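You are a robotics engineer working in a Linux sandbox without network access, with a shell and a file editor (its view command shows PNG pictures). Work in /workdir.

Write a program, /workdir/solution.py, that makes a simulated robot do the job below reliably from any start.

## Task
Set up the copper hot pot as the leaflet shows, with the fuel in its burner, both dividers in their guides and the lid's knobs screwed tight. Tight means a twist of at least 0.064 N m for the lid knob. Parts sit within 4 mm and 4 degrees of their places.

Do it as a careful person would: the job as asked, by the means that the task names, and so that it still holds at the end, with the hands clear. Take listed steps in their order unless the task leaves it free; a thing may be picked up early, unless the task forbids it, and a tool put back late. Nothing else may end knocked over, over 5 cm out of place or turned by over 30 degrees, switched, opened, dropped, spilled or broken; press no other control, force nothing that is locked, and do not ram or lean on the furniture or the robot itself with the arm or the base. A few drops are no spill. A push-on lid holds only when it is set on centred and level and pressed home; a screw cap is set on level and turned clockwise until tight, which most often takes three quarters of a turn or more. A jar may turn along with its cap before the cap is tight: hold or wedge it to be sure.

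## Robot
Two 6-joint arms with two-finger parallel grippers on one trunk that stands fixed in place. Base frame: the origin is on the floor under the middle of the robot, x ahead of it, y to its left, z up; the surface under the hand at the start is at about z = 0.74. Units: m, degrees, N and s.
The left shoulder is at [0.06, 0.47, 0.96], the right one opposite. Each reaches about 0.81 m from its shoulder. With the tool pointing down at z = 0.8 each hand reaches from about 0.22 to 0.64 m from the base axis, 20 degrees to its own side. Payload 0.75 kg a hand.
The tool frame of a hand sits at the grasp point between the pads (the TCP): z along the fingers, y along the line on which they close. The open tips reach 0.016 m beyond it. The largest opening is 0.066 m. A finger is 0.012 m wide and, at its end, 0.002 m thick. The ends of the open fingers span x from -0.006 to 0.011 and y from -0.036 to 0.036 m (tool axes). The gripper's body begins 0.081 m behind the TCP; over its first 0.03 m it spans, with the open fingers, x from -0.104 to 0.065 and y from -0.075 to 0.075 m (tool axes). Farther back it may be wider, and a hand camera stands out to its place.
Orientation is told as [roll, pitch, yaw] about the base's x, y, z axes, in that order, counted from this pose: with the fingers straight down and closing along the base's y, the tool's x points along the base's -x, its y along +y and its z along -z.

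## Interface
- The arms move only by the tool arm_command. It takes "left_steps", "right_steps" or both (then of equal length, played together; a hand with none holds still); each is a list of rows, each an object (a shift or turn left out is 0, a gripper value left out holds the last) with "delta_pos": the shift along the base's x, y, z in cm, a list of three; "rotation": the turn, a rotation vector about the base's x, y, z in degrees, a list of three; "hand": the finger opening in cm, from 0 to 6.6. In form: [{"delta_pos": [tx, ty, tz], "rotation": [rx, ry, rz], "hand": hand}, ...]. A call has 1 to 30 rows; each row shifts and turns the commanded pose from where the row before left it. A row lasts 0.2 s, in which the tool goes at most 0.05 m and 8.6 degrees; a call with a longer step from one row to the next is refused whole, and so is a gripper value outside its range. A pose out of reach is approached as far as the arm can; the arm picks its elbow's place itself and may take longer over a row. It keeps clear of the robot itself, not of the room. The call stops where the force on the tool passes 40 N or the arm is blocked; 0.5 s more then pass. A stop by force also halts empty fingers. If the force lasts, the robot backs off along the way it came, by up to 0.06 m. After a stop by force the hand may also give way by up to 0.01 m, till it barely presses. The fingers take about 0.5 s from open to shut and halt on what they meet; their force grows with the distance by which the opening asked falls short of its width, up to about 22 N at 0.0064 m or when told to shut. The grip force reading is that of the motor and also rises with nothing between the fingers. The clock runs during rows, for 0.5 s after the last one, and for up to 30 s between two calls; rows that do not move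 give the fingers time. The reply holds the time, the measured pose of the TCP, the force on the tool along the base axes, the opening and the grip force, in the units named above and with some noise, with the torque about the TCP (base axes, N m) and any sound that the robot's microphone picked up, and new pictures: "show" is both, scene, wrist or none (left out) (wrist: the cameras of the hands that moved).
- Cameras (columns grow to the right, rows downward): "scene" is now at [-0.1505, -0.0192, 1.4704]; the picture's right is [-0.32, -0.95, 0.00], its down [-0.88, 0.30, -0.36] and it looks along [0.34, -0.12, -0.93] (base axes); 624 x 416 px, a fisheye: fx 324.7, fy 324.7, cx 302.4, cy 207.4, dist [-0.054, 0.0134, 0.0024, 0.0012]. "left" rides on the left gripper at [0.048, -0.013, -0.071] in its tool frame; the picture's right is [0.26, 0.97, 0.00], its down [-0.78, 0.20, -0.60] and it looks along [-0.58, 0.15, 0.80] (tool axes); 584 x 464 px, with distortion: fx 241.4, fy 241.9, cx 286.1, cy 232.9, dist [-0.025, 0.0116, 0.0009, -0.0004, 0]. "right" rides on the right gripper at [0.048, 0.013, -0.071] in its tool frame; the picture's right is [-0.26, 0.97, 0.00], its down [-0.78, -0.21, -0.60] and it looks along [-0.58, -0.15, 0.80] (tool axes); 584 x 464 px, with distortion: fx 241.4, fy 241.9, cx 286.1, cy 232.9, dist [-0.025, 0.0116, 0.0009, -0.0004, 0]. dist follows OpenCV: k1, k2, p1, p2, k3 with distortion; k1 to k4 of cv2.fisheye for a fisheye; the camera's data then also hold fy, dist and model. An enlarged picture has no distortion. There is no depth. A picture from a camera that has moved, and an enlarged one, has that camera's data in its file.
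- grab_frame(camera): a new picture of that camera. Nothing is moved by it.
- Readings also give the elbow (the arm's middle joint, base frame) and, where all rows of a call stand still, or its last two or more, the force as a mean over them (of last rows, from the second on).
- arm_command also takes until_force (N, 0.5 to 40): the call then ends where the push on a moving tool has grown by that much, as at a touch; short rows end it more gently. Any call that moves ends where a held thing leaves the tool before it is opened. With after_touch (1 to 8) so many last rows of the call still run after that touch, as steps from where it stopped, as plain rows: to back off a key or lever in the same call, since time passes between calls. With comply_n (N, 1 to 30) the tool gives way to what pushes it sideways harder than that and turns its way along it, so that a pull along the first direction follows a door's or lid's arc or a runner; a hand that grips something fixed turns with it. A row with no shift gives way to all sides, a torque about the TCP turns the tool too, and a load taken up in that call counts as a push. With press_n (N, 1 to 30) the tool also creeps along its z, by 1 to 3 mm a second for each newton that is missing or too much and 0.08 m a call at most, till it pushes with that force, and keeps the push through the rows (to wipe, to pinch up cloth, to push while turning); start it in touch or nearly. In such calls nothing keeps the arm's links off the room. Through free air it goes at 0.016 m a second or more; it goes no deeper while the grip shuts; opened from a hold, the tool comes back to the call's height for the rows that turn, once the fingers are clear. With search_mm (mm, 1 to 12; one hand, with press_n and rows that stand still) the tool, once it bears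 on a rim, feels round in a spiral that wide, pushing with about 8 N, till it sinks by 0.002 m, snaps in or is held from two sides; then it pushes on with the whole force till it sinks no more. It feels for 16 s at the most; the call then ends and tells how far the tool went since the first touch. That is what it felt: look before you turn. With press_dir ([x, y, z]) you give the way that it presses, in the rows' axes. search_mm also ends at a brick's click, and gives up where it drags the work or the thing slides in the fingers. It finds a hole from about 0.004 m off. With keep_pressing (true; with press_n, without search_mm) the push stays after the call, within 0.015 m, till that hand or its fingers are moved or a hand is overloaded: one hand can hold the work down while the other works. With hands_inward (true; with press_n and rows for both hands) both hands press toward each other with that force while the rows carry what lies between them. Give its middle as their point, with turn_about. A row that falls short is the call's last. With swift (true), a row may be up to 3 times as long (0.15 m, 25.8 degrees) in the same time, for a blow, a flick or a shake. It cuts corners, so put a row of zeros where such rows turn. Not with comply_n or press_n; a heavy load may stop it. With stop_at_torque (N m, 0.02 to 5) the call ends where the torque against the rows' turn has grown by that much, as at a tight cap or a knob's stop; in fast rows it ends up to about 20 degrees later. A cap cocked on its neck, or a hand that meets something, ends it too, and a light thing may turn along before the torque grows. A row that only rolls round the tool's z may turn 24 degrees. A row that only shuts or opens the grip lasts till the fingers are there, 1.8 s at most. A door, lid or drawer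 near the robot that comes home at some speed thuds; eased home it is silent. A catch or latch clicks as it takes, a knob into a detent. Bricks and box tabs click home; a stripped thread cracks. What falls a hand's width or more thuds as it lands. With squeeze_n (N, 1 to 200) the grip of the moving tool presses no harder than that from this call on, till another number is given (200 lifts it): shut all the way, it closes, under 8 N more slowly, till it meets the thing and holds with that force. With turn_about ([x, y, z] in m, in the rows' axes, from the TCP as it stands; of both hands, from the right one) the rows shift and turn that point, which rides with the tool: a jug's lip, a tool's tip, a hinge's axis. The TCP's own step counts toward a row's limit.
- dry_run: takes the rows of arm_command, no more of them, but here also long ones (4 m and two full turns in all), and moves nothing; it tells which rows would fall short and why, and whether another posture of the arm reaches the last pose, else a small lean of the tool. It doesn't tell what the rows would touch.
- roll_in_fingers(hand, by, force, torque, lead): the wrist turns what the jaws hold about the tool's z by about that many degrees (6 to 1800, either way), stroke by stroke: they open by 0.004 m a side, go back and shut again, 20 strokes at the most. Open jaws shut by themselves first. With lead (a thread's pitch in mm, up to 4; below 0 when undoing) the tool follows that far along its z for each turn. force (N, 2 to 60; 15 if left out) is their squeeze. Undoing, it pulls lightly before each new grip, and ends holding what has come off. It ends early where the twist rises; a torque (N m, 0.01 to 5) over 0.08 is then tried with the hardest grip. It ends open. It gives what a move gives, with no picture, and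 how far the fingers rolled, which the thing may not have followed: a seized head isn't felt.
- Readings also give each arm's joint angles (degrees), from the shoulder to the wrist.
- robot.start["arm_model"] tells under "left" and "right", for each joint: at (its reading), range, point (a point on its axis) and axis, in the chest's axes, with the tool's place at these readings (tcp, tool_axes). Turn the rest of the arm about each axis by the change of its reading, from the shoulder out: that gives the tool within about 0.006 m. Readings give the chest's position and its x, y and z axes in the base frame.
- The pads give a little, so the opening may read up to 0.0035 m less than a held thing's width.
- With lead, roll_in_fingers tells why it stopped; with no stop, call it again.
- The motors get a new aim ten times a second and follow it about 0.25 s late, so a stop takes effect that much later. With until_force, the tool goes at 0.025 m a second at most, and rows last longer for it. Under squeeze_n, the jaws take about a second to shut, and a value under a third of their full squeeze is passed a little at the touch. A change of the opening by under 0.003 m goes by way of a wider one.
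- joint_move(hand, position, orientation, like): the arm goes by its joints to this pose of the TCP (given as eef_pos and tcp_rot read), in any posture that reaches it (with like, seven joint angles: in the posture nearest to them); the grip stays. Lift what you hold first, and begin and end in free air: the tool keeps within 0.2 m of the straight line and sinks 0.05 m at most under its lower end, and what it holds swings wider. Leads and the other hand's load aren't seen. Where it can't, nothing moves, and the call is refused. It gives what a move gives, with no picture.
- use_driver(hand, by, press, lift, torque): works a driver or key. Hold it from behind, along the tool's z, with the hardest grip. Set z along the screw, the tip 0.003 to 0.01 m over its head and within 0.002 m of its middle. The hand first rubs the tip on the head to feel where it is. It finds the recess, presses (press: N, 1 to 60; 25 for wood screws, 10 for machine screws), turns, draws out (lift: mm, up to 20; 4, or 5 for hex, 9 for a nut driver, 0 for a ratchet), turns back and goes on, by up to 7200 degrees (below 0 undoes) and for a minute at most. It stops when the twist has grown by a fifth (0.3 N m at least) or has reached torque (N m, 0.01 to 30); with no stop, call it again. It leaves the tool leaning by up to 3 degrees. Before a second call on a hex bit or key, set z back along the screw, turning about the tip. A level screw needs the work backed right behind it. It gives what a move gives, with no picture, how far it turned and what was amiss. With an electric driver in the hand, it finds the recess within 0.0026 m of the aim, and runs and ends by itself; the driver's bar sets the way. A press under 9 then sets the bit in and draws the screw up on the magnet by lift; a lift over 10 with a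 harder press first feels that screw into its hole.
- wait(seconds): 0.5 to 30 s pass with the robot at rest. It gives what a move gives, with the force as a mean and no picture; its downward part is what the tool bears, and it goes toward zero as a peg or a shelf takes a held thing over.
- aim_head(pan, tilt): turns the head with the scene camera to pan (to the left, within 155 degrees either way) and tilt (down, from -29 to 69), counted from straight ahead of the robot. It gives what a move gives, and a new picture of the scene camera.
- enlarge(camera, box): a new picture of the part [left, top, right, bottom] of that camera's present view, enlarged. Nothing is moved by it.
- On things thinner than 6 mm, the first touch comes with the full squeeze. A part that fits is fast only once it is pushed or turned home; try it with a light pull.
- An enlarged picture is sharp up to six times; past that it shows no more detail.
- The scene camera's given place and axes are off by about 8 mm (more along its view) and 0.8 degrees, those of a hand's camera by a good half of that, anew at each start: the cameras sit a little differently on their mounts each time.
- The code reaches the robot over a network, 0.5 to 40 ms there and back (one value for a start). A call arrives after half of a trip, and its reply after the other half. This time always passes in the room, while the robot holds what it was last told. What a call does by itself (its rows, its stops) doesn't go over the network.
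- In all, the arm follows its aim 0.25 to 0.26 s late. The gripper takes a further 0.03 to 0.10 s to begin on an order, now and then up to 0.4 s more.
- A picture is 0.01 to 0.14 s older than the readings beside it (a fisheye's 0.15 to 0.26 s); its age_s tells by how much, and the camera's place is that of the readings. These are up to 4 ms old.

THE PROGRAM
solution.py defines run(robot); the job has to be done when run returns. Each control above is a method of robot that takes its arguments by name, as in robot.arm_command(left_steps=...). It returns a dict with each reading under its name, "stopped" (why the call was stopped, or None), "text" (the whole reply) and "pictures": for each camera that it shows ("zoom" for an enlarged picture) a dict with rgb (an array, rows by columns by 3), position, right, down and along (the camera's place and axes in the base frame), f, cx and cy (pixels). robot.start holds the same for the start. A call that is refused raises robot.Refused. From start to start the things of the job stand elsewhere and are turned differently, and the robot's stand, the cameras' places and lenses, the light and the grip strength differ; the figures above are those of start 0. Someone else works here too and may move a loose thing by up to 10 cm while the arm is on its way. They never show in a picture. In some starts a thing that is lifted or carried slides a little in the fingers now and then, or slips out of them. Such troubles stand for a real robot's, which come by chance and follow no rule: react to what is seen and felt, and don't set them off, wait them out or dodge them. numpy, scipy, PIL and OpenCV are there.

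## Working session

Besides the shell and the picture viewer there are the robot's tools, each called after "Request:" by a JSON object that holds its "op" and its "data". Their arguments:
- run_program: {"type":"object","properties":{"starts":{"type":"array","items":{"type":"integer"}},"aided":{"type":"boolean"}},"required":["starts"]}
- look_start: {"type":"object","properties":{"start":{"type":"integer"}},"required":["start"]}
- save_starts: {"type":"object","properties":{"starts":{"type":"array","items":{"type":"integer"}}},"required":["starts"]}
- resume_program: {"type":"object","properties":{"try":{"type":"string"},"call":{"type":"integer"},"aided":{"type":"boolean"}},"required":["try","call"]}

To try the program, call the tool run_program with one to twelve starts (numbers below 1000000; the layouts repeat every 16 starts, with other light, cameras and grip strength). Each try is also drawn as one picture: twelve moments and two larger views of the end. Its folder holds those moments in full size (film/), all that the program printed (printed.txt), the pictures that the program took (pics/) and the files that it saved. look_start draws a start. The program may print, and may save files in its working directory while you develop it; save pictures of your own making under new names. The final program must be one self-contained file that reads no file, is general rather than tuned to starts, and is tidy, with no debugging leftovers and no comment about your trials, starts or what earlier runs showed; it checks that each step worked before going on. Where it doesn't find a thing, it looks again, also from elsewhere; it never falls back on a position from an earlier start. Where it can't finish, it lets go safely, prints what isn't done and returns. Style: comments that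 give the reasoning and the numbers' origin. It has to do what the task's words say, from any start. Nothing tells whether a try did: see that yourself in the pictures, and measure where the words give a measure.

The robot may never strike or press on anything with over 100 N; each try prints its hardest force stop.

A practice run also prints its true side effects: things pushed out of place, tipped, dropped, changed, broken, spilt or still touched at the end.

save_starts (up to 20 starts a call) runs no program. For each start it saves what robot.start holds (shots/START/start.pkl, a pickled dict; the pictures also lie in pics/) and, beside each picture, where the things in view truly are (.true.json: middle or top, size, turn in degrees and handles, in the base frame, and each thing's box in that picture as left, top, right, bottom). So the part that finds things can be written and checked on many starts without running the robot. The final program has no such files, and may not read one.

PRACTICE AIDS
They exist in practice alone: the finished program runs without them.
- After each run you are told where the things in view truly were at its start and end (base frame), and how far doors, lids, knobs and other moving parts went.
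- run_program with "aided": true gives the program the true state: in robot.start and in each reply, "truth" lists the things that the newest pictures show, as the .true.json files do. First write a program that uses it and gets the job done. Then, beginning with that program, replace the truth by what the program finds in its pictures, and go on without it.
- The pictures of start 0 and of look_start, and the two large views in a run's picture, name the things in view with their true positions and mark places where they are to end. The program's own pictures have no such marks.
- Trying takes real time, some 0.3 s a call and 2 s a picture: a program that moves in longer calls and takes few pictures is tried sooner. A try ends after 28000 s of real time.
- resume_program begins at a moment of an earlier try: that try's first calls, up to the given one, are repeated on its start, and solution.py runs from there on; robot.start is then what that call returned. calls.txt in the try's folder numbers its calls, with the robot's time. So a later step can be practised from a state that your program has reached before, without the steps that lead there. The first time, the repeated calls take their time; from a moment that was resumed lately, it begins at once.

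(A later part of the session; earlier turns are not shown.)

```bash
cd /workdir; cat src/50_table.py
```

```text
# ---------------------------------------------------------------- the map of the table

AREA = np.array([[0.14, -0.70], [0.92, 0.76]])    # corners of what the arms reach, and a bit more
# At its true pose 0.5 to 0.9 of a part's outline lies on edges; at a wrong one 0.05 to 0.4.
GONE, SEEN, SURE = 0.28, 0.46, 0.62
CELL = 0.06    # within a square this wide, a part looks much the same


def cells_over(low, high, cell):
    return [np.array([x, y, TABLE]) for x in np.arange(low[0] + cell / 2, high[0], cell)
            for y in np.arange(low[1] + cell / 2, high[1], cell)]


class Table:
    """Where everything is. The head stays still, so its camera ties the map together;
    each picture from a hand tells where that hand truly is among the things."""

    def __init__(self, robot, arms):
        self.robot, self.arms = robot, arms
        self.parts = [Part(kind, np.eye(4)) for kind in LEAFLET_ORDER]
        for part in self.parts:
            part.lost = True
        self.trays, self.furniture, self.edge = [], [PLATE], None
        robot.aim_head(pan=0, tilt=52)    # this puts the whole table in the middle of the picture
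        picture = robot.grab_frame(camera="scene")["pictures"]["scene"]
        self.head = Body(told_pose(picture))
        self.wide_view = View(picture, self.head, np.eye(4))

    def part(self, kind):
        return next(p for p in self.parts if p.kind is kind)

    @property
    def known(self):
        return [p for p in self.parts if not p.lost]

    @property
    def stack(self):
        return [p for p in self.parts if p.seated]

    @property
    def racks(self):
        return [thing for thing in self.furniture if thing.kind is RACK]

    @property
    def screens(self):
        """Everything that can hide something else."""
        return [arm.hand for arm in self.arms] + self.known + self.furniture

    def obstacles(self, but=None):
        return [b for b in self.known + self.furniture + self.trays if b is not but]

    def into_trays(self, place):
        """How far a place lies inside a tray's outline; negative outside."""
        return max((TRAY_HALF - np.abs(apply(inverse(t.T), place)[:2])).min() for t in self.trays) if self.trays else -1

    def into_table(self, place):
        return cv2.pointPolygonTest(self.edge, (float(place[0]), float(place[1])), True)

    def floor_at(self, place):
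        return np.array([place[0], place[1], TABLE + TRAY_FLOOR * (self.into_trays(place) > 0)])

    # -- the head's camera

    def zoom(self, middle, size):
        corner = np.clip(np.round(middle - size / 2), 0, self.wide_view.size - size).astype(int)
        box = [*corner.tolist(), *(corner + size).tolist()]
        picture = self.robot.enlarge(camera="scene", box=box)["pictures"]["zoom"]
        return View(picture, self.head, inverse(told_pose(self.wide_view.picture)) @ told_pose(picture))

    def close_up(self, point):
        return self.zoom(self.wide_view.project(point), 104)

    def finder(self, low, high):
        """Photograph an area in tiles of 124 pixels, which are enlarged five times."""
        pixels = self.wide_view.project(np.array(cells_over(low, high, 0.02)))
        first, last = pixels.min(0) - 5, pixels.max(0) + 5
        counts = np.ceil((last - first) / 118).astype(int)
        tiles = [self.zoom(first + (last - first) * (np.array(index) + 0.5) / counts, 124)
                 for index in np.ndindex(*counts)]
        return Finder(overhead(tiles, low, high))

    def find_furniture(self, finder):
        """The trays, the rack and the leaflet, which all face the robot, and the table's edge."""
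        self.trays, self.furniture = [], [PLATE]
        turns = [rot_z(a * DEG) for a in range(-21, 22, 3)]
        for tray in finder.guesses(TRAY, turns, cells_over(*AREA, 0.2), 0.2, 10 * MM, 30):
            if len(self.trays) < 2 and all(length(tray.at - other.at) > 0.3 for other in self.trays):
                if finder.refine(tray, [], (14, 8, 4, 2), tilt=0.1) > 0.15:
                    self.trays.append(tray)
        on_trays = [self.floor_at(c) for c in cells_over(*AREA, 0.07) if self.into_trays(c) > 0]
        for kind, cells, cell, step in ((LEAFLET, cells_over(*AREA, 0.2), 0.2, 5 * MM), (RACK, on_trays, 0.09, 3 * MM)):
            fits = [(finder.refine(guess, [], (8, 4, 2), tilt=0.1), guess)
                    for guess in finder.guesses(kind, turns, cells, cell, step)]
            self.furniture += [Part(kind, thing.T) for match, thing in sorted(fits, key=lambda f: -f[0])[:1]
                               if match > 0.25]
        marble = cv2.morphologyEx((finder.materials["marble"][::2, ::2] > 0.5).astype(np.uint8),
                                  cv2.MORPH_OPEN, np.ones((5, 5)))
        rows, columns = np.nonzero(marble)
        points = finder.ground(4 * np.stack([columns, rows], 1))
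        marble[rows, columns] = ~PLATE.hides(points - [8 * MM, 0, 0], self.head.at)
        labels = ndimage.label(marble)[0][rows, columns]
        large = (np.bincount(labels) > 0.08 * len(labels))[labels] & (labels > 0)
        self.edge = cv2.convexHull(points[large, :2].astype(np.float32))

    def candidates(self, finder, kind, cells):
        """Fitted poses of a kind of part standing upright, each with how well it fits."""
        if kind is DIVIDER:    # their mirror-like faces show less well than others
            slots = [Part(kind, rack.T @ slot) for rack in self.racks for slot in RACK_SLOTS]
            return [(finder.refine(guess, self.screens, colour=False) + 0.1, guess) for guess in slots]
        fits = []
        for guess in finder.guesses(kind, [np.eye(3)], [self.floor_at(cell) for cell in cells], CELL, count=8):
            if all(length(guess.centre - other.centre) > 4 * MM for _, other in fits):
                guess.T = pose(self.floor_at(guess.centre))
                if kind in (POT, LID):
                    finder.refine(guess, self.screens, (6, 4, 2))
                    finder.turn_to_fit(guess)
                fits.append((finder.refine(guess, self.screens, (5, 3, 2, 1.5)), guess))
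        return fits

    def fallen_candidates(self, finder, kind, cells):
        """Fitted poses of a kind of part lying any way, on the table or on other things.
        One picture tells no depth, so each guess is slid along its line of sight till it lands."""
        relief, fits = Relief(self.obstacles()), []
        places = [self.floor_at(cell) for cell in cells]
        for cell in cells:
            spots = np.array(cells_over(cell - CELL / 2, cell + CELL / 2, CELL / 6))
            rise = np.percentile(relief.grown[relief.cells(spots), 0], 70) - TABLE
            places += [cell + rise * UP] * bool(rise > 35 * MM)
        for guess in finder.guesses(kind, stances(kind), places, CELL, 2.5 * MM, count=20):
            ray = unit(guess.centre - finder.view.T[:3, 3])
            poses = [shifted(guess.T, far * ray) for far in np.arange(-0.06, 0.06, 1.5 * MM)]
            sunk = np.array([relief.lifts(apply(T, kind.skin))[0] > relief.CELL for T in poses])
            for landing in np.nonzero(sunk[1:] & ~sunk[:-1])[0]:
                part = Part(kind, poses[landing])
                if kind in (POT, LID):
                    finder.refine(part, self.screens, (6, 4, 2), tilt=5)
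                    finder.turn_to_fit(part)
                fits.append((finder.refine(part, self.screens, (5, 3, 2, 1.5), tilt=5) - 0.05, part))
        return fits

    def is_clear(self, guess):
        return all(overlap(guess, other) < 5 * MM and length(guess.centre - other.centre) > 10 * MM
                   for other in self.known)

    def recognise(self, finder):
        """Look for the lost parts, standing upright; the large ones first, since their
        rings and holes look like the small ones."""
        for large in (True, False):
            kinds = dict.fromkeys(p.kind for p in self.parts if p.lost and (p.kind.radius > 0.05) == large)
            fits = [fit for kind in kinds for fit in self.candidates(finder, kind, cells_over(*AREA, CELL))]
            for match, guess in sorted(fits, key=lambda fit: -fit[0]):
                part = next((p for p in self.parts if p.lost and p.kind is guess.kind), None)
                if part and match > SEEN and self.is_clear(guess):
                    part.put(guess.T)
                    part.lost = False

    def whereabouts(self, finder, kind, cells):
        """The few poses in these cells at which a lost part may be, the likeliest first."""
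        fits = [fit for fit in self.candidates(finder, kind, cells) if self.is_clear(fit[1])]
        if all(match < SURE + 0.1 for match, _ in fits):
            fits += self.fallen_candidates(finder, kind, cells)
        best = []
        for match, guess in sorted(fits, key=lambda fit: -fit[0]):
            if match > GONE + 0.08 and all(length(guess.centre - other.centre) > 8 * MM for other in best):
                best.append(guess)
        return [guess.T for guess in best[:2]]

    def level_head(self, view):
        """Correct the told pose of the head's camera: the parts stand level on a known height."""
        beliefs = [Belief(self.head, spread((1, 1, 12), (1.5, 1.5, 0.1)))]
        for part in self.known:
            T = resting(part.kind, rot_z(yaw_of(part.T)), self.floor_at(part.at))
            beliefs.append(Belief(part, spread((50, 50, 0.5), (0.5, 0.5, 3)), T))
        fit_poses([(view, p) for p in self.known], beliefs, self.screens, (4, 3, 2, 1.5, 1))
        for part in self.known:
            part.anchor = part.T

    def survey(self):
        """Make the map, in two rounds, since the first only serves to level the camera."""
        finder = self.finder(*AREA)
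        for _ in range(2):
            for part in self.parts:
                part.lost = True
            self.find_furniture(finder)
            self.recognise(finder)
            if self.known:
                self.level_head(finder.view)

    def update(self):
        """Check the map against new pictures. What is built so far is followed as one piece; a loose
        part that is in plain view and yet does not show becomes doubtful."""
        finder = self.finder(*AREA)
        view = finder.view
        outlines = outlines_of([(view, part) for part in self.stack], self.screens)
        if outlines and matched(outlines) < SEEN:
            columns, rows = likely_shifts(outlines, 0.11 / finder.pixel, 1)[0]
            for part in self.stack:
                part.put(shifted(part.anchor, -finder.pixel * np.array([rows, columns, 0])))
                if Outline(view, part, self.screens).match() > GONE:
                    finder.refine(part, self.screens, tilt=0.3)
                    part.put(part.T)
        for part in self.known:
            outline = Outline(view, part, self.screens)
            if not part.seated and len(outline) > 0.4 * len(Outline(view, part)) and outline.match() < GONE + 0.04:
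                part.doubtful = True

    # -- the hands' cameras

    def locate_hand(self, arm, view, marks):
        """Set the hand's pose so that its picture shows the marks where the map has them.
        Tells the covariance, or None where too little is in sight."""
        hand, doubt = arm.hand, arm.doubt()
        belief, root = Belief(hand, doubt), np.linalg.cholesky(doubt)
        outlines = outlines_of([(view, mark) for mark in marks], self.screens, 7)
        if not outlines:
            return None
        pairs = [(view, o.body) for o in outlines]
        points = np.vstack([apply(o.body.T, o.points) for o in outlines])
        middle, slopes = view.project(points).mean(0), []
        for twist in root.T:
            hand.T = nudged(belief.T, 0.01 * twist)
            slopes.append((view.project(points).mean(0) - middle) / 0.01)
        reach = min(3.5 * np.linalg.norm(slopes, 2), 70)
        best = (4.0, belief.T, None)
        for offset in likely_shifts(outlines, reach, 3 if reach < 35 else 5):
            hand.T = nudged(belief.T, root @ (offset @ np.linalg.pinv(slopes)))
            covariance = fit_poses(pairs, [belief], self.screens, (7, 5, 3, 2, 1.2)[2 * (reach < 35):])[hand]
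            outlines = outlines_of(pairs, self.screens)
            best = max(best, (evidence(outlines) - length(belief.misses()) ** 2 / 2, hand.T, covariance),
                       key=lambda b: b[0])
            if best[0] > 25 and matched(outlines) > SURE:
                break
        hand.T = best[1]
        return best[2]

    def refit(self, views, beliefs, guesses):
        """Fit the part of the first belief: where it is expected, and unless that fits well, at the
        likeliest of the guesses too. Keeps the best fit, and tells how well it matches."""
        own, part = beliefs[0], beliefs[0].body
        pairs, expected = [(view, part) for view in views], own.T
        first = {belief.body: belief.body.T for belief in beliefs}

        def starts():
            yield expected, (2, 1.4, 1)
            yield expected, (6, 4, 2.5, 1.5, 1)
            for body, T in first.items():
                body.T = T
            outlines = outlines_of(pairs, self.screens)
            for T in likely_poses(outlines, guesses()) if outlines else ():
                yield expected @ inverse(first[part]) @ T, (3, 2, 1.4, 1)

        best = (-np.inf,)
        for tries, (own.T, slacks) in enumerate(starts()):
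            for body, T in first.items():
                body.T = T
            part.T = own.expected
            fit_poses(pairs, beliefs, self.screens, slacks)
            outlines = outlines_of(pairs, self.screens)
            score = evidence(outlines) - min(tries, 2) - sum(length(b.misses()) ** 2 / 2 for b in beliefs)
            if score > best[0] and (not tries or matched(outlines) > SEEN):
                best = score, matched(outlines), {body: body.T for body in first}
            if all(outline.match() > SURE for outline in outlines):
                break
        for body, T in best[2].items():
            body.T = T
        return best[1]

    def locate_held(self, arm, views, doubt):
        """A part may slide along the pads or pivot between them."""
        part, hand = arm.held, arm.hand
        part.T = hand.T @ arm.hold
        pivot = hand.T @ pose(TIP)
        frame, offset = shifted(pivot, -part.at), inverse(pivot) @ part.T

        def slides():
            return [pivot @ pose([x * MM, 0, z * MM], rot_y(a * DEG)) @ offset
                    for x in range(-8, 9, 2) for z in range(-6, 13, 2) for a in range(-21, 22, 3)]

        beliefs = [Belief(part, spread((2.5, 0.5, 2.5), (1.5, 4, 1.5), frame), parent=hand), Belief(hand, doubt)]
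        if self.refit(views, beliefs, slides) < GONE:
            hand.T = beliefs[1].T
            part.T = hand.T @ arm.hold
        return Belief(part, spread((1.5, 0.4, 1.5), (1, 2, 1), frame), parent=hand)

    def locate_loose(self, part, views, may_lean):
        """A part may have been nudged. One just set down may also have caught on a rim, and one
        that only the head has seen may be nearer or farther."""
        T, kind = part.T, part.kind
        starts = [T @ pose(0, rot_z(a * DEG)) for a in ((0,) if kind.is_round else (0, -4, 4, -8, 8))]
        if may_lean:
            starts += [shifted(T, 7 * MM * UP)] + [nudged(T, np.r_[0, 0, rise, turn[:3, 0] * rise / kind.radius])
                                                   for rise in (2 * MM, 4 * MM) for turn in TURNS[::4]]

        def nudges():
            poses = [shifted(start, [x * MM, y * MM, 0]) for start in starts
                     for x in range(-14, 15, 2) for y in range(-14, 15, 2)]
            ray = unit(T[:3, 3] - self.head.at)
            return poses + [shifted(T, far * MM * ray) for far in range(-30, 31, 2) if may_lean]

        lean = 2 if tilt_of(T) < 5 * DEG else 5
        doubt = spread(3, (lean, lean, 4)) if may_lean else spread((3, 3, 0.4), (0.4, 0.4, 4))
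        self.refit(views, [Belief(part, doubt)], nudges)
        return Belief(part, doubt)

    def locate_turns(self, views):
        """Screwing drags the lid and even the pot round. The pot's turn shows in its handles,
        the lid's in its knobs."""
        pot, lid = self.part(POT), self.part(LID)
        handles = Body(pot.T, pot.solids[1:], pot.middle, pot.span)
        outlines = outlines_of([(view, handles) for view in views], self.screens, gap=2)
        if outlines:
            turns = [pot.T @ pose(0, rot_z(a * DEG)) for a in np.arange(-15, 15, 0.5)]
            pot.T = likely_poses(outlines, turns)[0]
            fit_poses([(view, pot) for view in views], [Belief(pot, spread(0.7, (0.2, 0.2, 1)))], self.screens)
            pot.put(pot.T)
        knobs = [part for part in self.stack if part.kind is KNOB]
        for knob in knobs:
            if self.shown(knob, views) < SURE:
                self.locate_loose(knob, views, may_lean=False)
            knob.put(knob.T)
        across = apply(inverse(lid.T), knobs[0].at) - apply(inverse(lid.T), (knobs + [lid])[1].at)
        lid.put(lid.T @ pose(0, rot_z(wrapped(np.arctan2(-across[0], across[1]), np.pi))))

    def look(self, arm, target=None, with_head=False, doubtful=False):
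        """Measure the hand, what it holds and the parts near it against each other.
        The target is searched for round its place on the map; if `doubtful`, also raised or leaning."""
        views = [arm.view()]
        if with_head:
            views.append(self.close_up((2 * target.centre + (arm.held or target).centre) / 3))
        free = [arm.held] * bool(arm.held) + [target] * bool(doubtful)
        marks = [p for p in self.known + self.racks if p not in free and length(p.at - arm.hand.at) < 0.4]
        beliefs = [Belief(arm.hand, arm.doubt())]
        located = self.locate_hand(arm, views[0], marks)
        if arm.held:
            doubt = arm.doubt() if located is None else located + spread(0.5, 0.1)
            beliefs.append(self.locate_held(arm, views, doubt))
        if doubtful:
            beliefs.append(self.locate_loose(target, views, may_lean=True))
        elif target and not target.seated and self.shown(target, views) < SURE:
            self.locate_loose(target, views, may_lean=False)
            if length(target.at - target.anchor[:3, 3]) > 2.5 * MM:
                target.put(target.T)
        pairs = [(o.view, o.body) for o in outlines_of(itertools.product(views, marks), self.screens)
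                 if evidence([o]) > 1.5 + 0.03 * len(o) or (o.body is target and not target.seated)]
        seen = dict.fromkeys(body for _, body in pairs)
        for part in marks:
            if part in seen:
                sway = 0.8 if part.seated else 1.2
                beliefs.append(Belief(part, spread((sway, sway, 0.4), (0.4, 0.4, 1.5)), part.anchor))
            elif part.seated:
                part.T = part.anchor
        pairs += itertools.product(views, free)
        covariance = fit_poses(pairs, beliefs, self.screens, (2, 1.4, 1))[arm.hand]
        if arm.held:
            arm.hold = inverse(arm.hand.T) @ arm.held.T
        if located is not None or (with_head and arm.held):
            arm.learn(covariance)
        arm.note(arm.reply)
        return views

    def shown(self, part, views):
        """How well the best of the views shows a part where the map has it."""
        return max((o.match() for o in outlines_of([(v, part) for v in views], self.screens) if len(o) > 15), default=0)

    def make_sure(self, part, views):
        """In the hand's shadow a part may not show; then the head's camera is asked."""
        if self.shown(part, views) < GONE + 0.08 and self.shown(part, [self.close_up(part.centre)]) < SEEN:
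            part.doubtful = True
            raise Trouble(f"the {part.kind.name} is not where it was")
```

```bash
cd /workdir; cat src/60_planning.py src/80_job.py
```

```text
# ---------------------------------------------------------------- planning

EASY = 3.0       # the effort of a move that needs no second thought


class Relief:
    """The heights of some bodies as seen from above, grown by each of four margins."""

    CELL = 1.5 * MM
    MARGINS = np.array([1, 3, 6, 11])    # in cells
    CORNER, SHAPE = np.array([0.0, -0.9]), np.array([660, 1200])

    def __init__(self, bodies):
        heights = np.full(self.SHAPE, TABLE, np.float32)
        for body in bodies:
            points = apply(body.T, body.kind.fine_skin)
            np.maximum.at(heights.ravel(), self.cells(points), points[:, 2].astype(np.float32))
        discs = [cv2.getStructuringElement(cv2.MORPH_ELLIPSE, (2 * m + 1, 2 * m + 1)) for m in self.MARGINS]
        self.grown = np.stack([cv2.dilate(heights, disc).ravel() for disc in discs], 1)

    def cells(self, points):
        index = np.clip(((points[:, :2] - self.CORNER) / self.CELL).astype(int), 0, self.SHAPE - 1)
        return index[:, 0] * self.SHAPE[1] + index[:, 1]

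    def lifts(self, points):
        """How far the points have to rise to keep each margin."""
        return (self.grown[self.cells(points)] - points[:, 2:]).max(0) + self.MARGINS * self.CELL


def arm_skin(arm, T):
    """Points on the hand, without its fingers, and under the forearm."""
    q = arm.backward(T)
    fore = pose(arm.shoulder + arm.wrist(T), rot_z(q[0]) @ rot_y(q[1] + q[2]))
    return np.vstack([apply(T, HAND_SKIN), apply(fore, FOREARM_SKIN)])


def grasps(kind, lean=None):
    """The ways to hold a part, as the tool's poses in its frame, but for turns about its axis."""
    lean = kind.lean if lean is None else lean
    sides = TURNS[::12] if kind.grip[1] else TURNS[:1]    # a wall is pinched with either finger inside
    return [pose(kind.grip + [x * MM, 0, TIP_HALF_WIDTH * abs(np.sin(tilt * DEG))]) @ side
            @ tool_pose(0, 0, tilt * DEG)
            for tilt in (0, 10, 20, 30, 40, 50, 60, -10, -20) if abs(tilt) <= lean
            for x in ((0, -7, 7) if kind is DIVIDER else (0,)) for side in sides]


def effort(arm, relief, kind, T, grasp, give=0.0):
    """The price of holding a part at T, and of getting there from above: for a joint near its
    limit, for leaning fingers, a close shave or a blocked view. It is infinite where it cannot be done."""
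    tool = T @ grasp
    lean = np.arccos(np.clip(-tool[2, 2], -1, 1))
    price = np.inf if lean > 63 * DEG or abs(tool[2, 1]) > 0.3 else arm.strain(tool, give)
    if price == np.inf:
        return price
    fingers = relief.lifts(apply(tool, finger_skin(round(kind.opening / MM))))
    body = relief.lifts(arm_skin(arm, tool))
    price += np.array([np.inf, 1.2, 0.3, 0])[fingers > 0].sum() + np.array([np.inf, 4, 1.2, 0.3])[body > 0].sum()
    if price < np.inf:
        price += 2.5 * (relief.lifts(apply(tool, np.linspace(TIP, arm.mount[:3, 3], 12)[2:]))[0] > 0)
        rise = max(fingers[-1], body[-1], relief.lifts(apply(T, kind.skin))[-1])
        price += 0.7 * arm.strain(shifted(tool, rise * UP), 0.7 * GIVE + give)
    off_middle = abs((apply(grasp, TIP) - kind.middle) @ np.cross(grasp[:3, 1], UP))
    return price + (lean / (35 * DEG)) ** 2 + off_middle / (30 * MM)


def efforts(arms, relief, kind, T, ways):
    """The effort for each arm, each way to hold a part at T, and each turn of that about its axis."""
    return np.array([[[effort(arm, relief, kind, T @ turn, way) for turn in TURNS] for way in ways] for arm in arms])


def best_move(kind, picks, places, free):
    """The least effort of picking and placing with one grasp, and its index among the picks.
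    If `free`, the part may end turned any way; else only by half a turn."""
    total = picks + np.min([np.roll(places, turn, 2) for turn in range(0, 24, 1 if free else 12)], 0)
    if kind is DIVIDER:
        total[..., np.arange(24) % 12 > 0] = np.inf
    return total.min(), np.unravel_index(total.argmin(), total.shape)


def viewpoint(arms, table, part):
    """An arm, and a pose from which its camera sees a part well and from another side than the head's."""
    relief, options = Relief(table.obstacles()), []
    points = apply(part.T, part.kind.skin[::len(part.kind.skin) // 30])
    near = [body for body in table.obstacles(but=part) if length(body.at - part.at) < 0.25]
    sight = unit((part.at - table.head.at) * [1, 1, 0])
    for arm, yaw, tilt, (back, up) in itertools.product(arms, range(-120, 121, 20), (5, 25, 45), ((90, 30), (50, 70))):
        heading = rot_z(yaw * DEG)[:, 0]
        T = tool_pose(part.centre - (back * MM + 0.7 * part.kind.radius) * heading + up * MM * UP, yaw * DEG, tilt * DEG)
        rise = max(relief.lifts(np.vstack([apply(T, finger_skin(66)), arm_skin(arm, T)]))[-1] + 20 * MM, 0)
        T = shifted(T, rise * UP)
        camera = T @ arm.mount
        aside = np.arccos(unit(apply(inverse(camera), part.centre))[2])
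        price = arm.strain(T) + rise / 0.06 + abs(heading @ sight) + (aside / (30 * DEG)) ** 4 + 1.5 * arm.is_resting
        if price < min((option[0] for option in options), default=np.inf):
            hand = Body(T, finger_blocks(66), arm.hand.middle, arm.hand.span)
            hidden = np.any([body.hides(points, camera[:3, 3]) for body in near + [hand]], 0).mean()
            options.append((price + 3 * hidden, arm, T))
    if not options:
        raise Trouble(f"the {part.kind.name} is out of reach")
    return min(options, key=lambda option: option[0])[1:]


def route(arm, table, goal, opening):
    """Poses that lead the hand over everything to `goal`, or to above it.

    The wrist swings about the shoulder, and what is held stays level. It is carried no higher
    than needed, and round things rather than over them, so that a slip does little harm.
    """
    def polar(T):
        wrist = arm.wrist(T)
        swing, heading = np.arctan2(wrist[1], wrist[0]), np.arctan2(-T[0, 1], T[1, 1])
        roll = -arm.backward(T)[5]
        return (np.array([swing, length(wrist[:2]), wrist[2], roll + wrapped(heading - swing - roll)]),
                pose(0, rot_z(-heading) @ T[:3, :3]))

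    (first, first_lean), (last, last_lean) = polar(arm.hand.T), polar(goal)
    change = twist_between(first_lean, last_lean)
    relief, own = Relief(table.obstacles(but=arm.held)), finger_skin(round(opening / MM))
    if arm.held:
        own = np.vstack([own, apply(arm.hold, arm.held.kind.skin)])
    step, spare, slope = (14 * MM, 4 * MM, 1.5) if arm.held else (25 * MM, 20 * MM, 0.8)
    routes = []
    for bow in (0, -0.05, 0.05, -0.1, 0.1, -0.16):
        way = length((last - first) * [max(first[1], last[1]) + 0.05, 1, 0, 0.13]) + 0.2 * length(change)
        count = int((way + abs(bow)) / step) + 2
        poses, needs = [], []
        for share in np.linspace(0, 1, count):
            swing, reach, height, roll = first + share * (last - first)
            wrist = arm.shoulder + rot_z(swing) @ [reach + bow * np.sin(np.pi * share), 0, height]
            T = pose(wrist, rot_z(swing + roll)) @ nudged(first_lean, share * change) @ pose(arm.links[2] * UP)
            poses.append(T)
            needs.append(T[2, 3] + spare + relief.lifts(np.vstack([apply(T, own), arm_skin(arm, T)]))[-1])
        needs[0], needs[-1] = max(needs[0], poses[0][2, 3]), max(needs[-1], goal[2, 3])
        apart = np.abs(np.arange(count) - np.arange(count)[:, None])
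        heights = (np.array(needs) - slope * step * (apart - 1).clip(0)).max(1)    # the arm cuts corners
        poses = [shifted(T, (z - T[2, 3]) * UP) for T, z in zip(poses, heights)]
        price = sum(T[2, 3] - TABLE + 0.05 + (arm.strain(T, GIVE) == np.inf)
                    + 0.5 * bool(arm.held and table.into_table(T[:3, 3]) < 0.04) for T in poses)
        routes.append((price, poses))
    return min(routes, key=lambda entry: entry[0])[1]


# ---------------------------------------------------------------- the job

PATIENCE = 8    # so many failures with one part, and the job is given up


class Job:
    def __init__(self, table, hands):
        self.table, self.hands, self.arms = table, hands, table.arms
        self.base, self.site = table.part(BASE), table.part(BASE).at
        self.lid_is_square = False

    # -- where things go

    def choose_site(self):
        """Where to build. Upright fingers reach 0.55 m from the shoulder, and the left hand needs
        them for the far divider and knob; the right hand reaches 0.62 m with little lean.
        The base is pulled no farther than that calls for."""
        table, start, best = self.table, self.base.at, (np.inf, self.base.at)
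        least = min(-table.into_trays(start) - MM, BASE.radius + 6 * MM)
        for site in [start] + cells_over(start[:2] - [0.33, 0.15], start[:2] + [0.06, 0.15], 6 * MM):
            left, right = (length((site - arm.shoulder)[:2]) for arm in self.arms)
            price = (length(site - start) / 0.1 + 0.3 * (site is not start)
                     + (max(left - 0.495, 0) / 0.01) ** 2 + (max(right - 0.59, 0) / 0.04) ** 2
                     + (max(BASE.radius + 6 * MM - table.into_table(site), 0) / 0.008) ** 2)
            if price < best[0] and all(-table.into_trays(p) >= least for p in np.linspace(start, site, 12)):
                best = min(best, (price + 0.5 * len(self.in_the_way(site)), site), key=lambda b: b[0])
        return best[1]

    def from_track(self, place, site):
        """How far a place is from the base's way to the site."""
        return length((np.linspace(self.base.at, site, 30) - place)[:, :2]).min() - BASE.radius

    def in_the_way(self, site):
        ahead = unit(site - self.base.at)
        return [p for p in self.table.known if p is not self.base and (p.centre - self.base.at)[:2] @ ahead[:2] > 0
                and self.from_track(p.centre, site) < p.kind.radius + 8 * MM]

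    def seats(self, kind, parent):
        """The places of a kind of part on the part under it."""
        if kind is POT:    # turned so that dividers and knobs are equally far for the left arm
            axes = rot_z(self.arms[0].bearing(parent.at) - 45 * DEG - yaw_of(parent.T))
            return [parent.T @ pose(kind.seat, axes)]
        return [parent.T @ turn @ pose(kind.seat) for turn in TURNS[::24 // LEAFLET_ORDER.count(kind)]]

    def scene_when_due(self, part):
        """The part that this one goes on, and all else that will stand about when its turn comes."""
        earlier = LEAFLET_ORDER[:LEAFLET_ORDER.index(part.kind)]
        stack = {BASE: self.base if self.base.seated else Part(BASE, pose(self.site))}
        for kind in earlier[1:]:
            real = self.table.part(kind)
            stack[kind] = real if real.seated else Part(kind, self.seats(kind, stack[kind.on])[0])
        others = [b for b in self.table.obstacles(but=part) if b.kind not in earlier]
        return stack[part.kind.on], Relief(others + list(stack.values()))

    def free_seat(self, part, parent):
        """Of two seats the farther comes first, while the way to it is open."""
        taken = [p.at for p in self.table.known if p.kind is part.kind and p.seated and p is not part]
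        free = [T for T in self.seats(part.kind, parent) if all(length(T[:3, 3] - at) > 0.03 for at in taken)]
        T = max(free, key=lambda T: T[0, 3] + (length(T[:3, 3] - part.at) < 0.02))
        kind = part.kind
        return Goal(T, parent, kind.is_round, kind.depth, kind.play, kind.drop)

    def free_spots(self, part, relief):
        """Flat, open places on the table and trays, clear of the base's way; handy ones first."""
        table, kind, spots = self.table, part.kind, []
        if kind is DIVIDER:    # it stands only in its rack
            for rack, slot in itertools.product(table.racks, RACK_SLOTS):
                if all(p is part or length(p.at - (rack.T @ slot)[:3, 3]) > 20 * MM for p in table.known):
                    yield Goal(rack.T @ slot, rack, free=False, depth=RACK.height, play=kind.play)
            return

        def price(place):
            reach = min(length((place - arm.shoulder)[:2]) for arm in self.arms)
            return (length((place - part.at)[:2]) + 2 * max(reach - 0.48, 0) + 2 * max(0.33 - reach, 0)
                    + 3 * max(0.18 - length(place - self.site), 0) * (kind not in (CUP, FUEL, RING)))

        for place in sorted(cells_over(*AREA, 0.02), key=price):
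            if (table.into_table(place) > kind.radius + 25 * MM
                    and self.from_track(place, self.site) > kind.radius + 20 * MM
                    and all(length(place - spot) > 45 * MM for spot in spots)
                    and relief.lifts(kind.skin + table.floor_at(place))[2] < 11 * MM):
                spots.append(place)
                yield Goal(pose(table.floor_at(place)))

    # -- how they get there

    def plan(self, part, must_move=False):
        """The next move of a part: (price of its whole way, arm, grasp, goal). The goal is its
        seat, or a stop on the way where it can be taken up again, by either hand, more easily."""
        kind, ways = part.kind, grasps(part.kind)
        parent, later = self.scene_when_due(part)

        def rate(relief, T):
            """After a failure the prices are shaken up, so that another way gets its turn."""
            prices = efforts(self.arms, relief, kind, T, ways)
            return prices + part.failures * np.random.default_rng(part.failures).random(prices.shape) / 2

        def best(picks, targets):
            price, (arm, way, turn), goal = min(((*best_move(kind, picks, places, goal.free), goal)
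                                                 for goal, places in targets), key=lambda move: move[0])
            return price, self.arms[arm], TURNS[turn] @ ways[way], goal

        seat = self.free_seat(part, parent)
        targets = [(seat, rate(later, shifted(seat.T, (kind.drop + MM) * UP)))]
        if kind is KNOB:    # only upright fingers can screw it on; leaning ones can leave it on the lid
            targets[0][1][:, 1:] = np.inf
            for turn in TURNS[3::6]:
                stop = Goal(parent.T @ turn @ pose(KNOB.seat), parent)
                there = rate(later, stop.T)
                targets.append((stop, there + best(there, targets[:1])[0] + 1))
        move = best(rate(later, part.T), targets)
        if must_move or move[0] > min(places.min() for _, places in targets) + EASY:
            now, tried = Relief(self.table.obstacles(but=part)), 0
            picks = rate(now, part.T)
            move = (np.inf,) + move[1:] if must_move else move
            for stop in self.free_spots(part, now) if picks.min() < np.inf else ():
                onward = best(rate(later, stop.T), targets)[0] + 2 + 3 * length(stop.T[:3, 3] - part.at)
                move = min(move, best(picks, [(stop, rate(now, stop.T) + onward)]), key=lambda m: m[0])
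                tried += 1
                if tried >= (8 if move[0] < np.inf else 40):
                    break
        if move[0] == np.inf:
            raise Trouble(f"no hand can get the {kind.name} to its place")
        return move

    def move(self, part, price, arm, grasp, goal):
        self.hands.pick(arm, part, grasp)
        self.hands.place(arm, goal)

    def pull_base(self):
        """Pull the base one stretch toward the site, by the leading point of its outer ring;
        held anywhere else it swivels."""
        base, ways = self.base, grasps(BASE)
        relief, shift = Relief(self.table.obstacles(but=base)), (self.site - base.at) * [1, 1, 0]
        base.T = base.anchor = pose(base.at, rot_z(np.arctan2(shift[1], shift[0]) - 90 * DEG))
        pulls = []
        for stretch in (0.11, 0.07, 0.04):
            pull = shift / np.ceil(length(shift) / stretch)
            for arm, way, turn in itertools.product(self.arms, ways, (0, 1, -1)):
                price = max(effort(arm, relief, BASE, shifted(base.T, s * pull) @ TURNS[turn], way)
                            for s in np.linspace(0, 1, 6))
                pulls.append((price + abs(turn) - 20 * length(pull), arm, TURNS[turn] @ way, pull))
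        price, arm, grasp, pull = min(pulls, key=lambda p: p[0])
        if price == np.inf:
            raise Trouble("no hand can pull the base within reach")
        self.hands.drag(arm, base, grasp, pull)

    # -- checking

    def check(self, part):
        """Take a close look at a part, and note whether it is in its place.

        Each seat leaves 1 mm of clearance all round, so a part is either well within 4 mm and
        4 degrees, or it has caught on a rim and stands 5 mm or more too high on one side.
        """
        self.hands.inspect(part)
        kind, table = part.kind, self.table
        part.seated = False
        if part.lost:
            return
        if kind.on and table.part(kind.on).seated:
            parent = table.part(kind.on)
            seat = min(self.seats(kind, parent), key=lambda T: length(T[:3, 3] - part.at))
            off = inverse(seat) @ part.T
            aside, high = length(off[:2, 3]), abs(off[2, 3]) + kind.radius * tilt_of(off) / 2
            turned = abs(wrapped(yaw_of(off), np.pi)) * (kind in (DIVIDER, LID))
            if kind is KNOB:    # it stands 2.4 mm high till it is screwed on, and the lid may have turned
                part.seated = aside < 9 * MM and high < 5.5 * MM
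                part.put(aligned(part.T, UP, UP) if part.seated else part.T)
            elif aside < 5.5 * MM and high < 3.3 * MM and turned < 6 * DEG:
                part.seated = True
                inside = unit(off[:3, 3] * [1, 1, 0]) * min(aside, 1.2 * MM)
                part.put(aligned(seat @ pose(inside, rot_z(yaw_of(off))), UP, UP))
        floor = table.floor_at(part.at)
        if abs(part.at[2] - floor[2]) + kind.radius * tilt_of(part.T) < 2.5 * MM and kind is not DIVIDER:
            part.put(pose(floor, rot_z(yaw_of(part.T))))

    def lid_twist(self):
        """Measure by how much the lid is turned against the pot."""
        table, lid = self.table, self.table.part(LID)
        arm, T = viewpoint(self.arms, table, lid)
        self.hands.travel(arm, T, WIDE_OPEN)
        table.locate_turns(table.look(arm, lid, with_head=True))
        return wrapped(yaw_of(lid.T) - yaw_of(table.part(POT).T), np.pi)

    def square_lid(self):
        """Turn the lid till its knobs stand at right angles to the pot's handles, as in the leaflet."""
        lid, knobs = self.table.part(LID), [p for p in self.table.parts if p.kind is KNOB]
        for allowed in (1.2, 1.5, 2, 2.5, 3):
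            twist = self.lid_twist()
            if abs(twist) < allowed * DEG:
                self.lid_is_square = True
                return
            back = lid.T @ pose(0, rot_z(-twist)) @ inverse(lid.T)
            knob = min(knobs, key=lambda k: length(k.at - self.arms[0].shoulder))
            self.hands.push_knob(knob, apply(back, knob.at) - knob.at)
            for part in knobs + [lid]:
                part.put(back @ part.T)
        raise Trouble("the lid stays turned against the pot")

    # -- when something has gone wrong

    def lookouts(self, last):
        """Pictures to search and the cells to search in them: the head's, in widening rings round
        the place `last`; then the hands', which also see behind things."""
        self.hands.rest()
        cells = sorted((c for c in cells_over(*AREA, CELL) if self.table.into_table(c) > -CELL),
                       key=lambda cell: length(cell - last))
        finder = self.table.finder(*AREA)
        for ring in np.split(np.array(cells), [14, 50, 120]):
            yield finder, ring
        del finder
        while cells:
            spot = Part(BASE, pose(cells[0] + 60 * MM * UP))
            near = [cell for cell in cells if length(cell - cells[0]) < 0.14]
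            cells = [cell for cell in cells if length(cell - cells[0]) >= 0.14]
            if min(length((spot.at - arm.shoulder)[:2]) for arm in self.arms) < 0.7:
                arm, T = viewpoint(self.arms, self.table, spot)
                self.hands.travel(arm, T, WIDE_OPEN)
                yield Finder(overhead(self.table.look(arm), spot.at[:2] - 0.25, spot.at[:2] + 0.25)), near

    def search(self, part):
        """Find a part that has been moved or has fallen, maybe right into its place."""
        table, kind, last = self.table, part.kind, part.T
        if kind.on and table.part(kind.on).seated:
            seat = self.free_seat(part, table.part(kind.on)).T
            if length((seat - last)[:2, 3]) < 25 * MM:
                part.put(pose(seat[:3, 3], rot_z(yaw_of(last))))
                self.check(part)
        for finder, cells in self.lookouts(last[:3, 3]) if part.lost else ():
            finder.overlook(table.known + table.racks, table.screens)
            for T in table.whereabouts(finder, kind, cells):
                part.put(T)
                self.check(part)
                if not part.lost:
                    return
        if part.lost:
            part.put(last)
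            part.failures += PATIENCE // 2
            raise Trouble(f"the {kind.name} is nowhere to be seen")

    def empty_hand(self, arm):
        """Set down whatever the hand still holds, and take it out of the way."""
        hands, part = self.hands, arm.held
        if part and hands.holds(arm):
            relief = Relief(self.table.obstacles(but=part))
            goals = itertools.islice(self.free_spots(part, relief), 12)
            goal = next((g for g in goals if hands.best_turn(arm, relief, g) is not None), None)
            with contextlib.suppress(Trouble):
                if goal:
                    hands.place(arm, goal)
        if arm.held and hands.holds(arm):
            with contextlib.suppress(Trouble):
                hands.put_back(arm)
        if arm.held:
            hands.let_go(arm)
            hands.rest()
            part.doubtful, part.lost = False, True

    def recover(self):
        for arm in self.arms:
            self.empty_hand(arm)
        self.hands.rest()
        self.table.update()

    # -- the order of the work

    def step(self, part):
        """Do the next thing that leads to this part being in its place."""
        if part is self.base:
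            self.site = self.choose_site()
            if length((self.site - part.at)[:2]) < 8 * MM:
                part.seated = True
            elif blockers := self.in_the_way(self.site):
                self.move(blockers[0], *self.plan(blockers[0], must_move=True))
            else:
                self.pull_base()
        elif part.seated:
            self.hands.screw(part)
            part.tight = True
            part.put(shifted(part.T, (self.table.part(LID).at[2] + KNOB.seat[2] - part.at[2]) * UP))
            if not all(p.tight for p in self.table.parts if p.kind is KNOB):
                self.lid_twist()
        elif part.kind is PIPE and not self.lid_is_square:
            self.square_lid()
        else:
            if part.kind is STAND:    # from here on the hot pot is tall: clear away what it would shut in
                for late in self.table.known:
                    if late.kind in (KNOB, PIPE, CAP):
                        move = self.plan(late)
                        if not move[-1].parent:
                            return self.move(late, *move)
            self.move(part, *self.plan(part))

    def work(self):
        """Go through the leaflet. Whatever was touched is checked before the next step; after any
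        trouble the hands are emptied and the map is renewed."""
        parts, troubled = self.table.parts, False
        while due := next((p for p in parts if not p.done), None):
            try:
                if troubled:
                    self.recover()
                    troubled = False
                elif doubtful := next((p for p in parts if p.doubtful), None):
                    self.check(doubtful)
                elif lost := next((p for p in parts if p.lost and (p is due or not p.failures)), None):
                    self.search(lost)
                else:
                    due.steps += 1
                    self.step(due)
            except Trouble as trouble:
                print(f"Trouble: {trouble}.")
                troubled = True
                due.failures += 1
            if due.failures > PATIENCE or due.steps > 2 * PATIENCE:
                break
        with contextlib.suppress(Trouble):
            for arm in self.arms:
                self.empty_hand(arm)
        self.hands.rest()
        return [part for part in parts if not part.done]


def prepare(robot):
    arms = [Arm(robot, side) for side in ("left", "right")]
    for arm in arms:
        arm.jump(arm.rest)
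    table = Table(robot, arms)
    table.survey()
    hands = Hands(table)
    for arm in arms[::-1]:
        hands.calibrate(arm)
    return Job(table, hands)


def run(robot):
    left_over = prepare(robot).work()
    if left_over:
        print("Not done:", ", ".join(part.kind.name for part in left_over))
    else:
        print("The hot pot is set up.")
```

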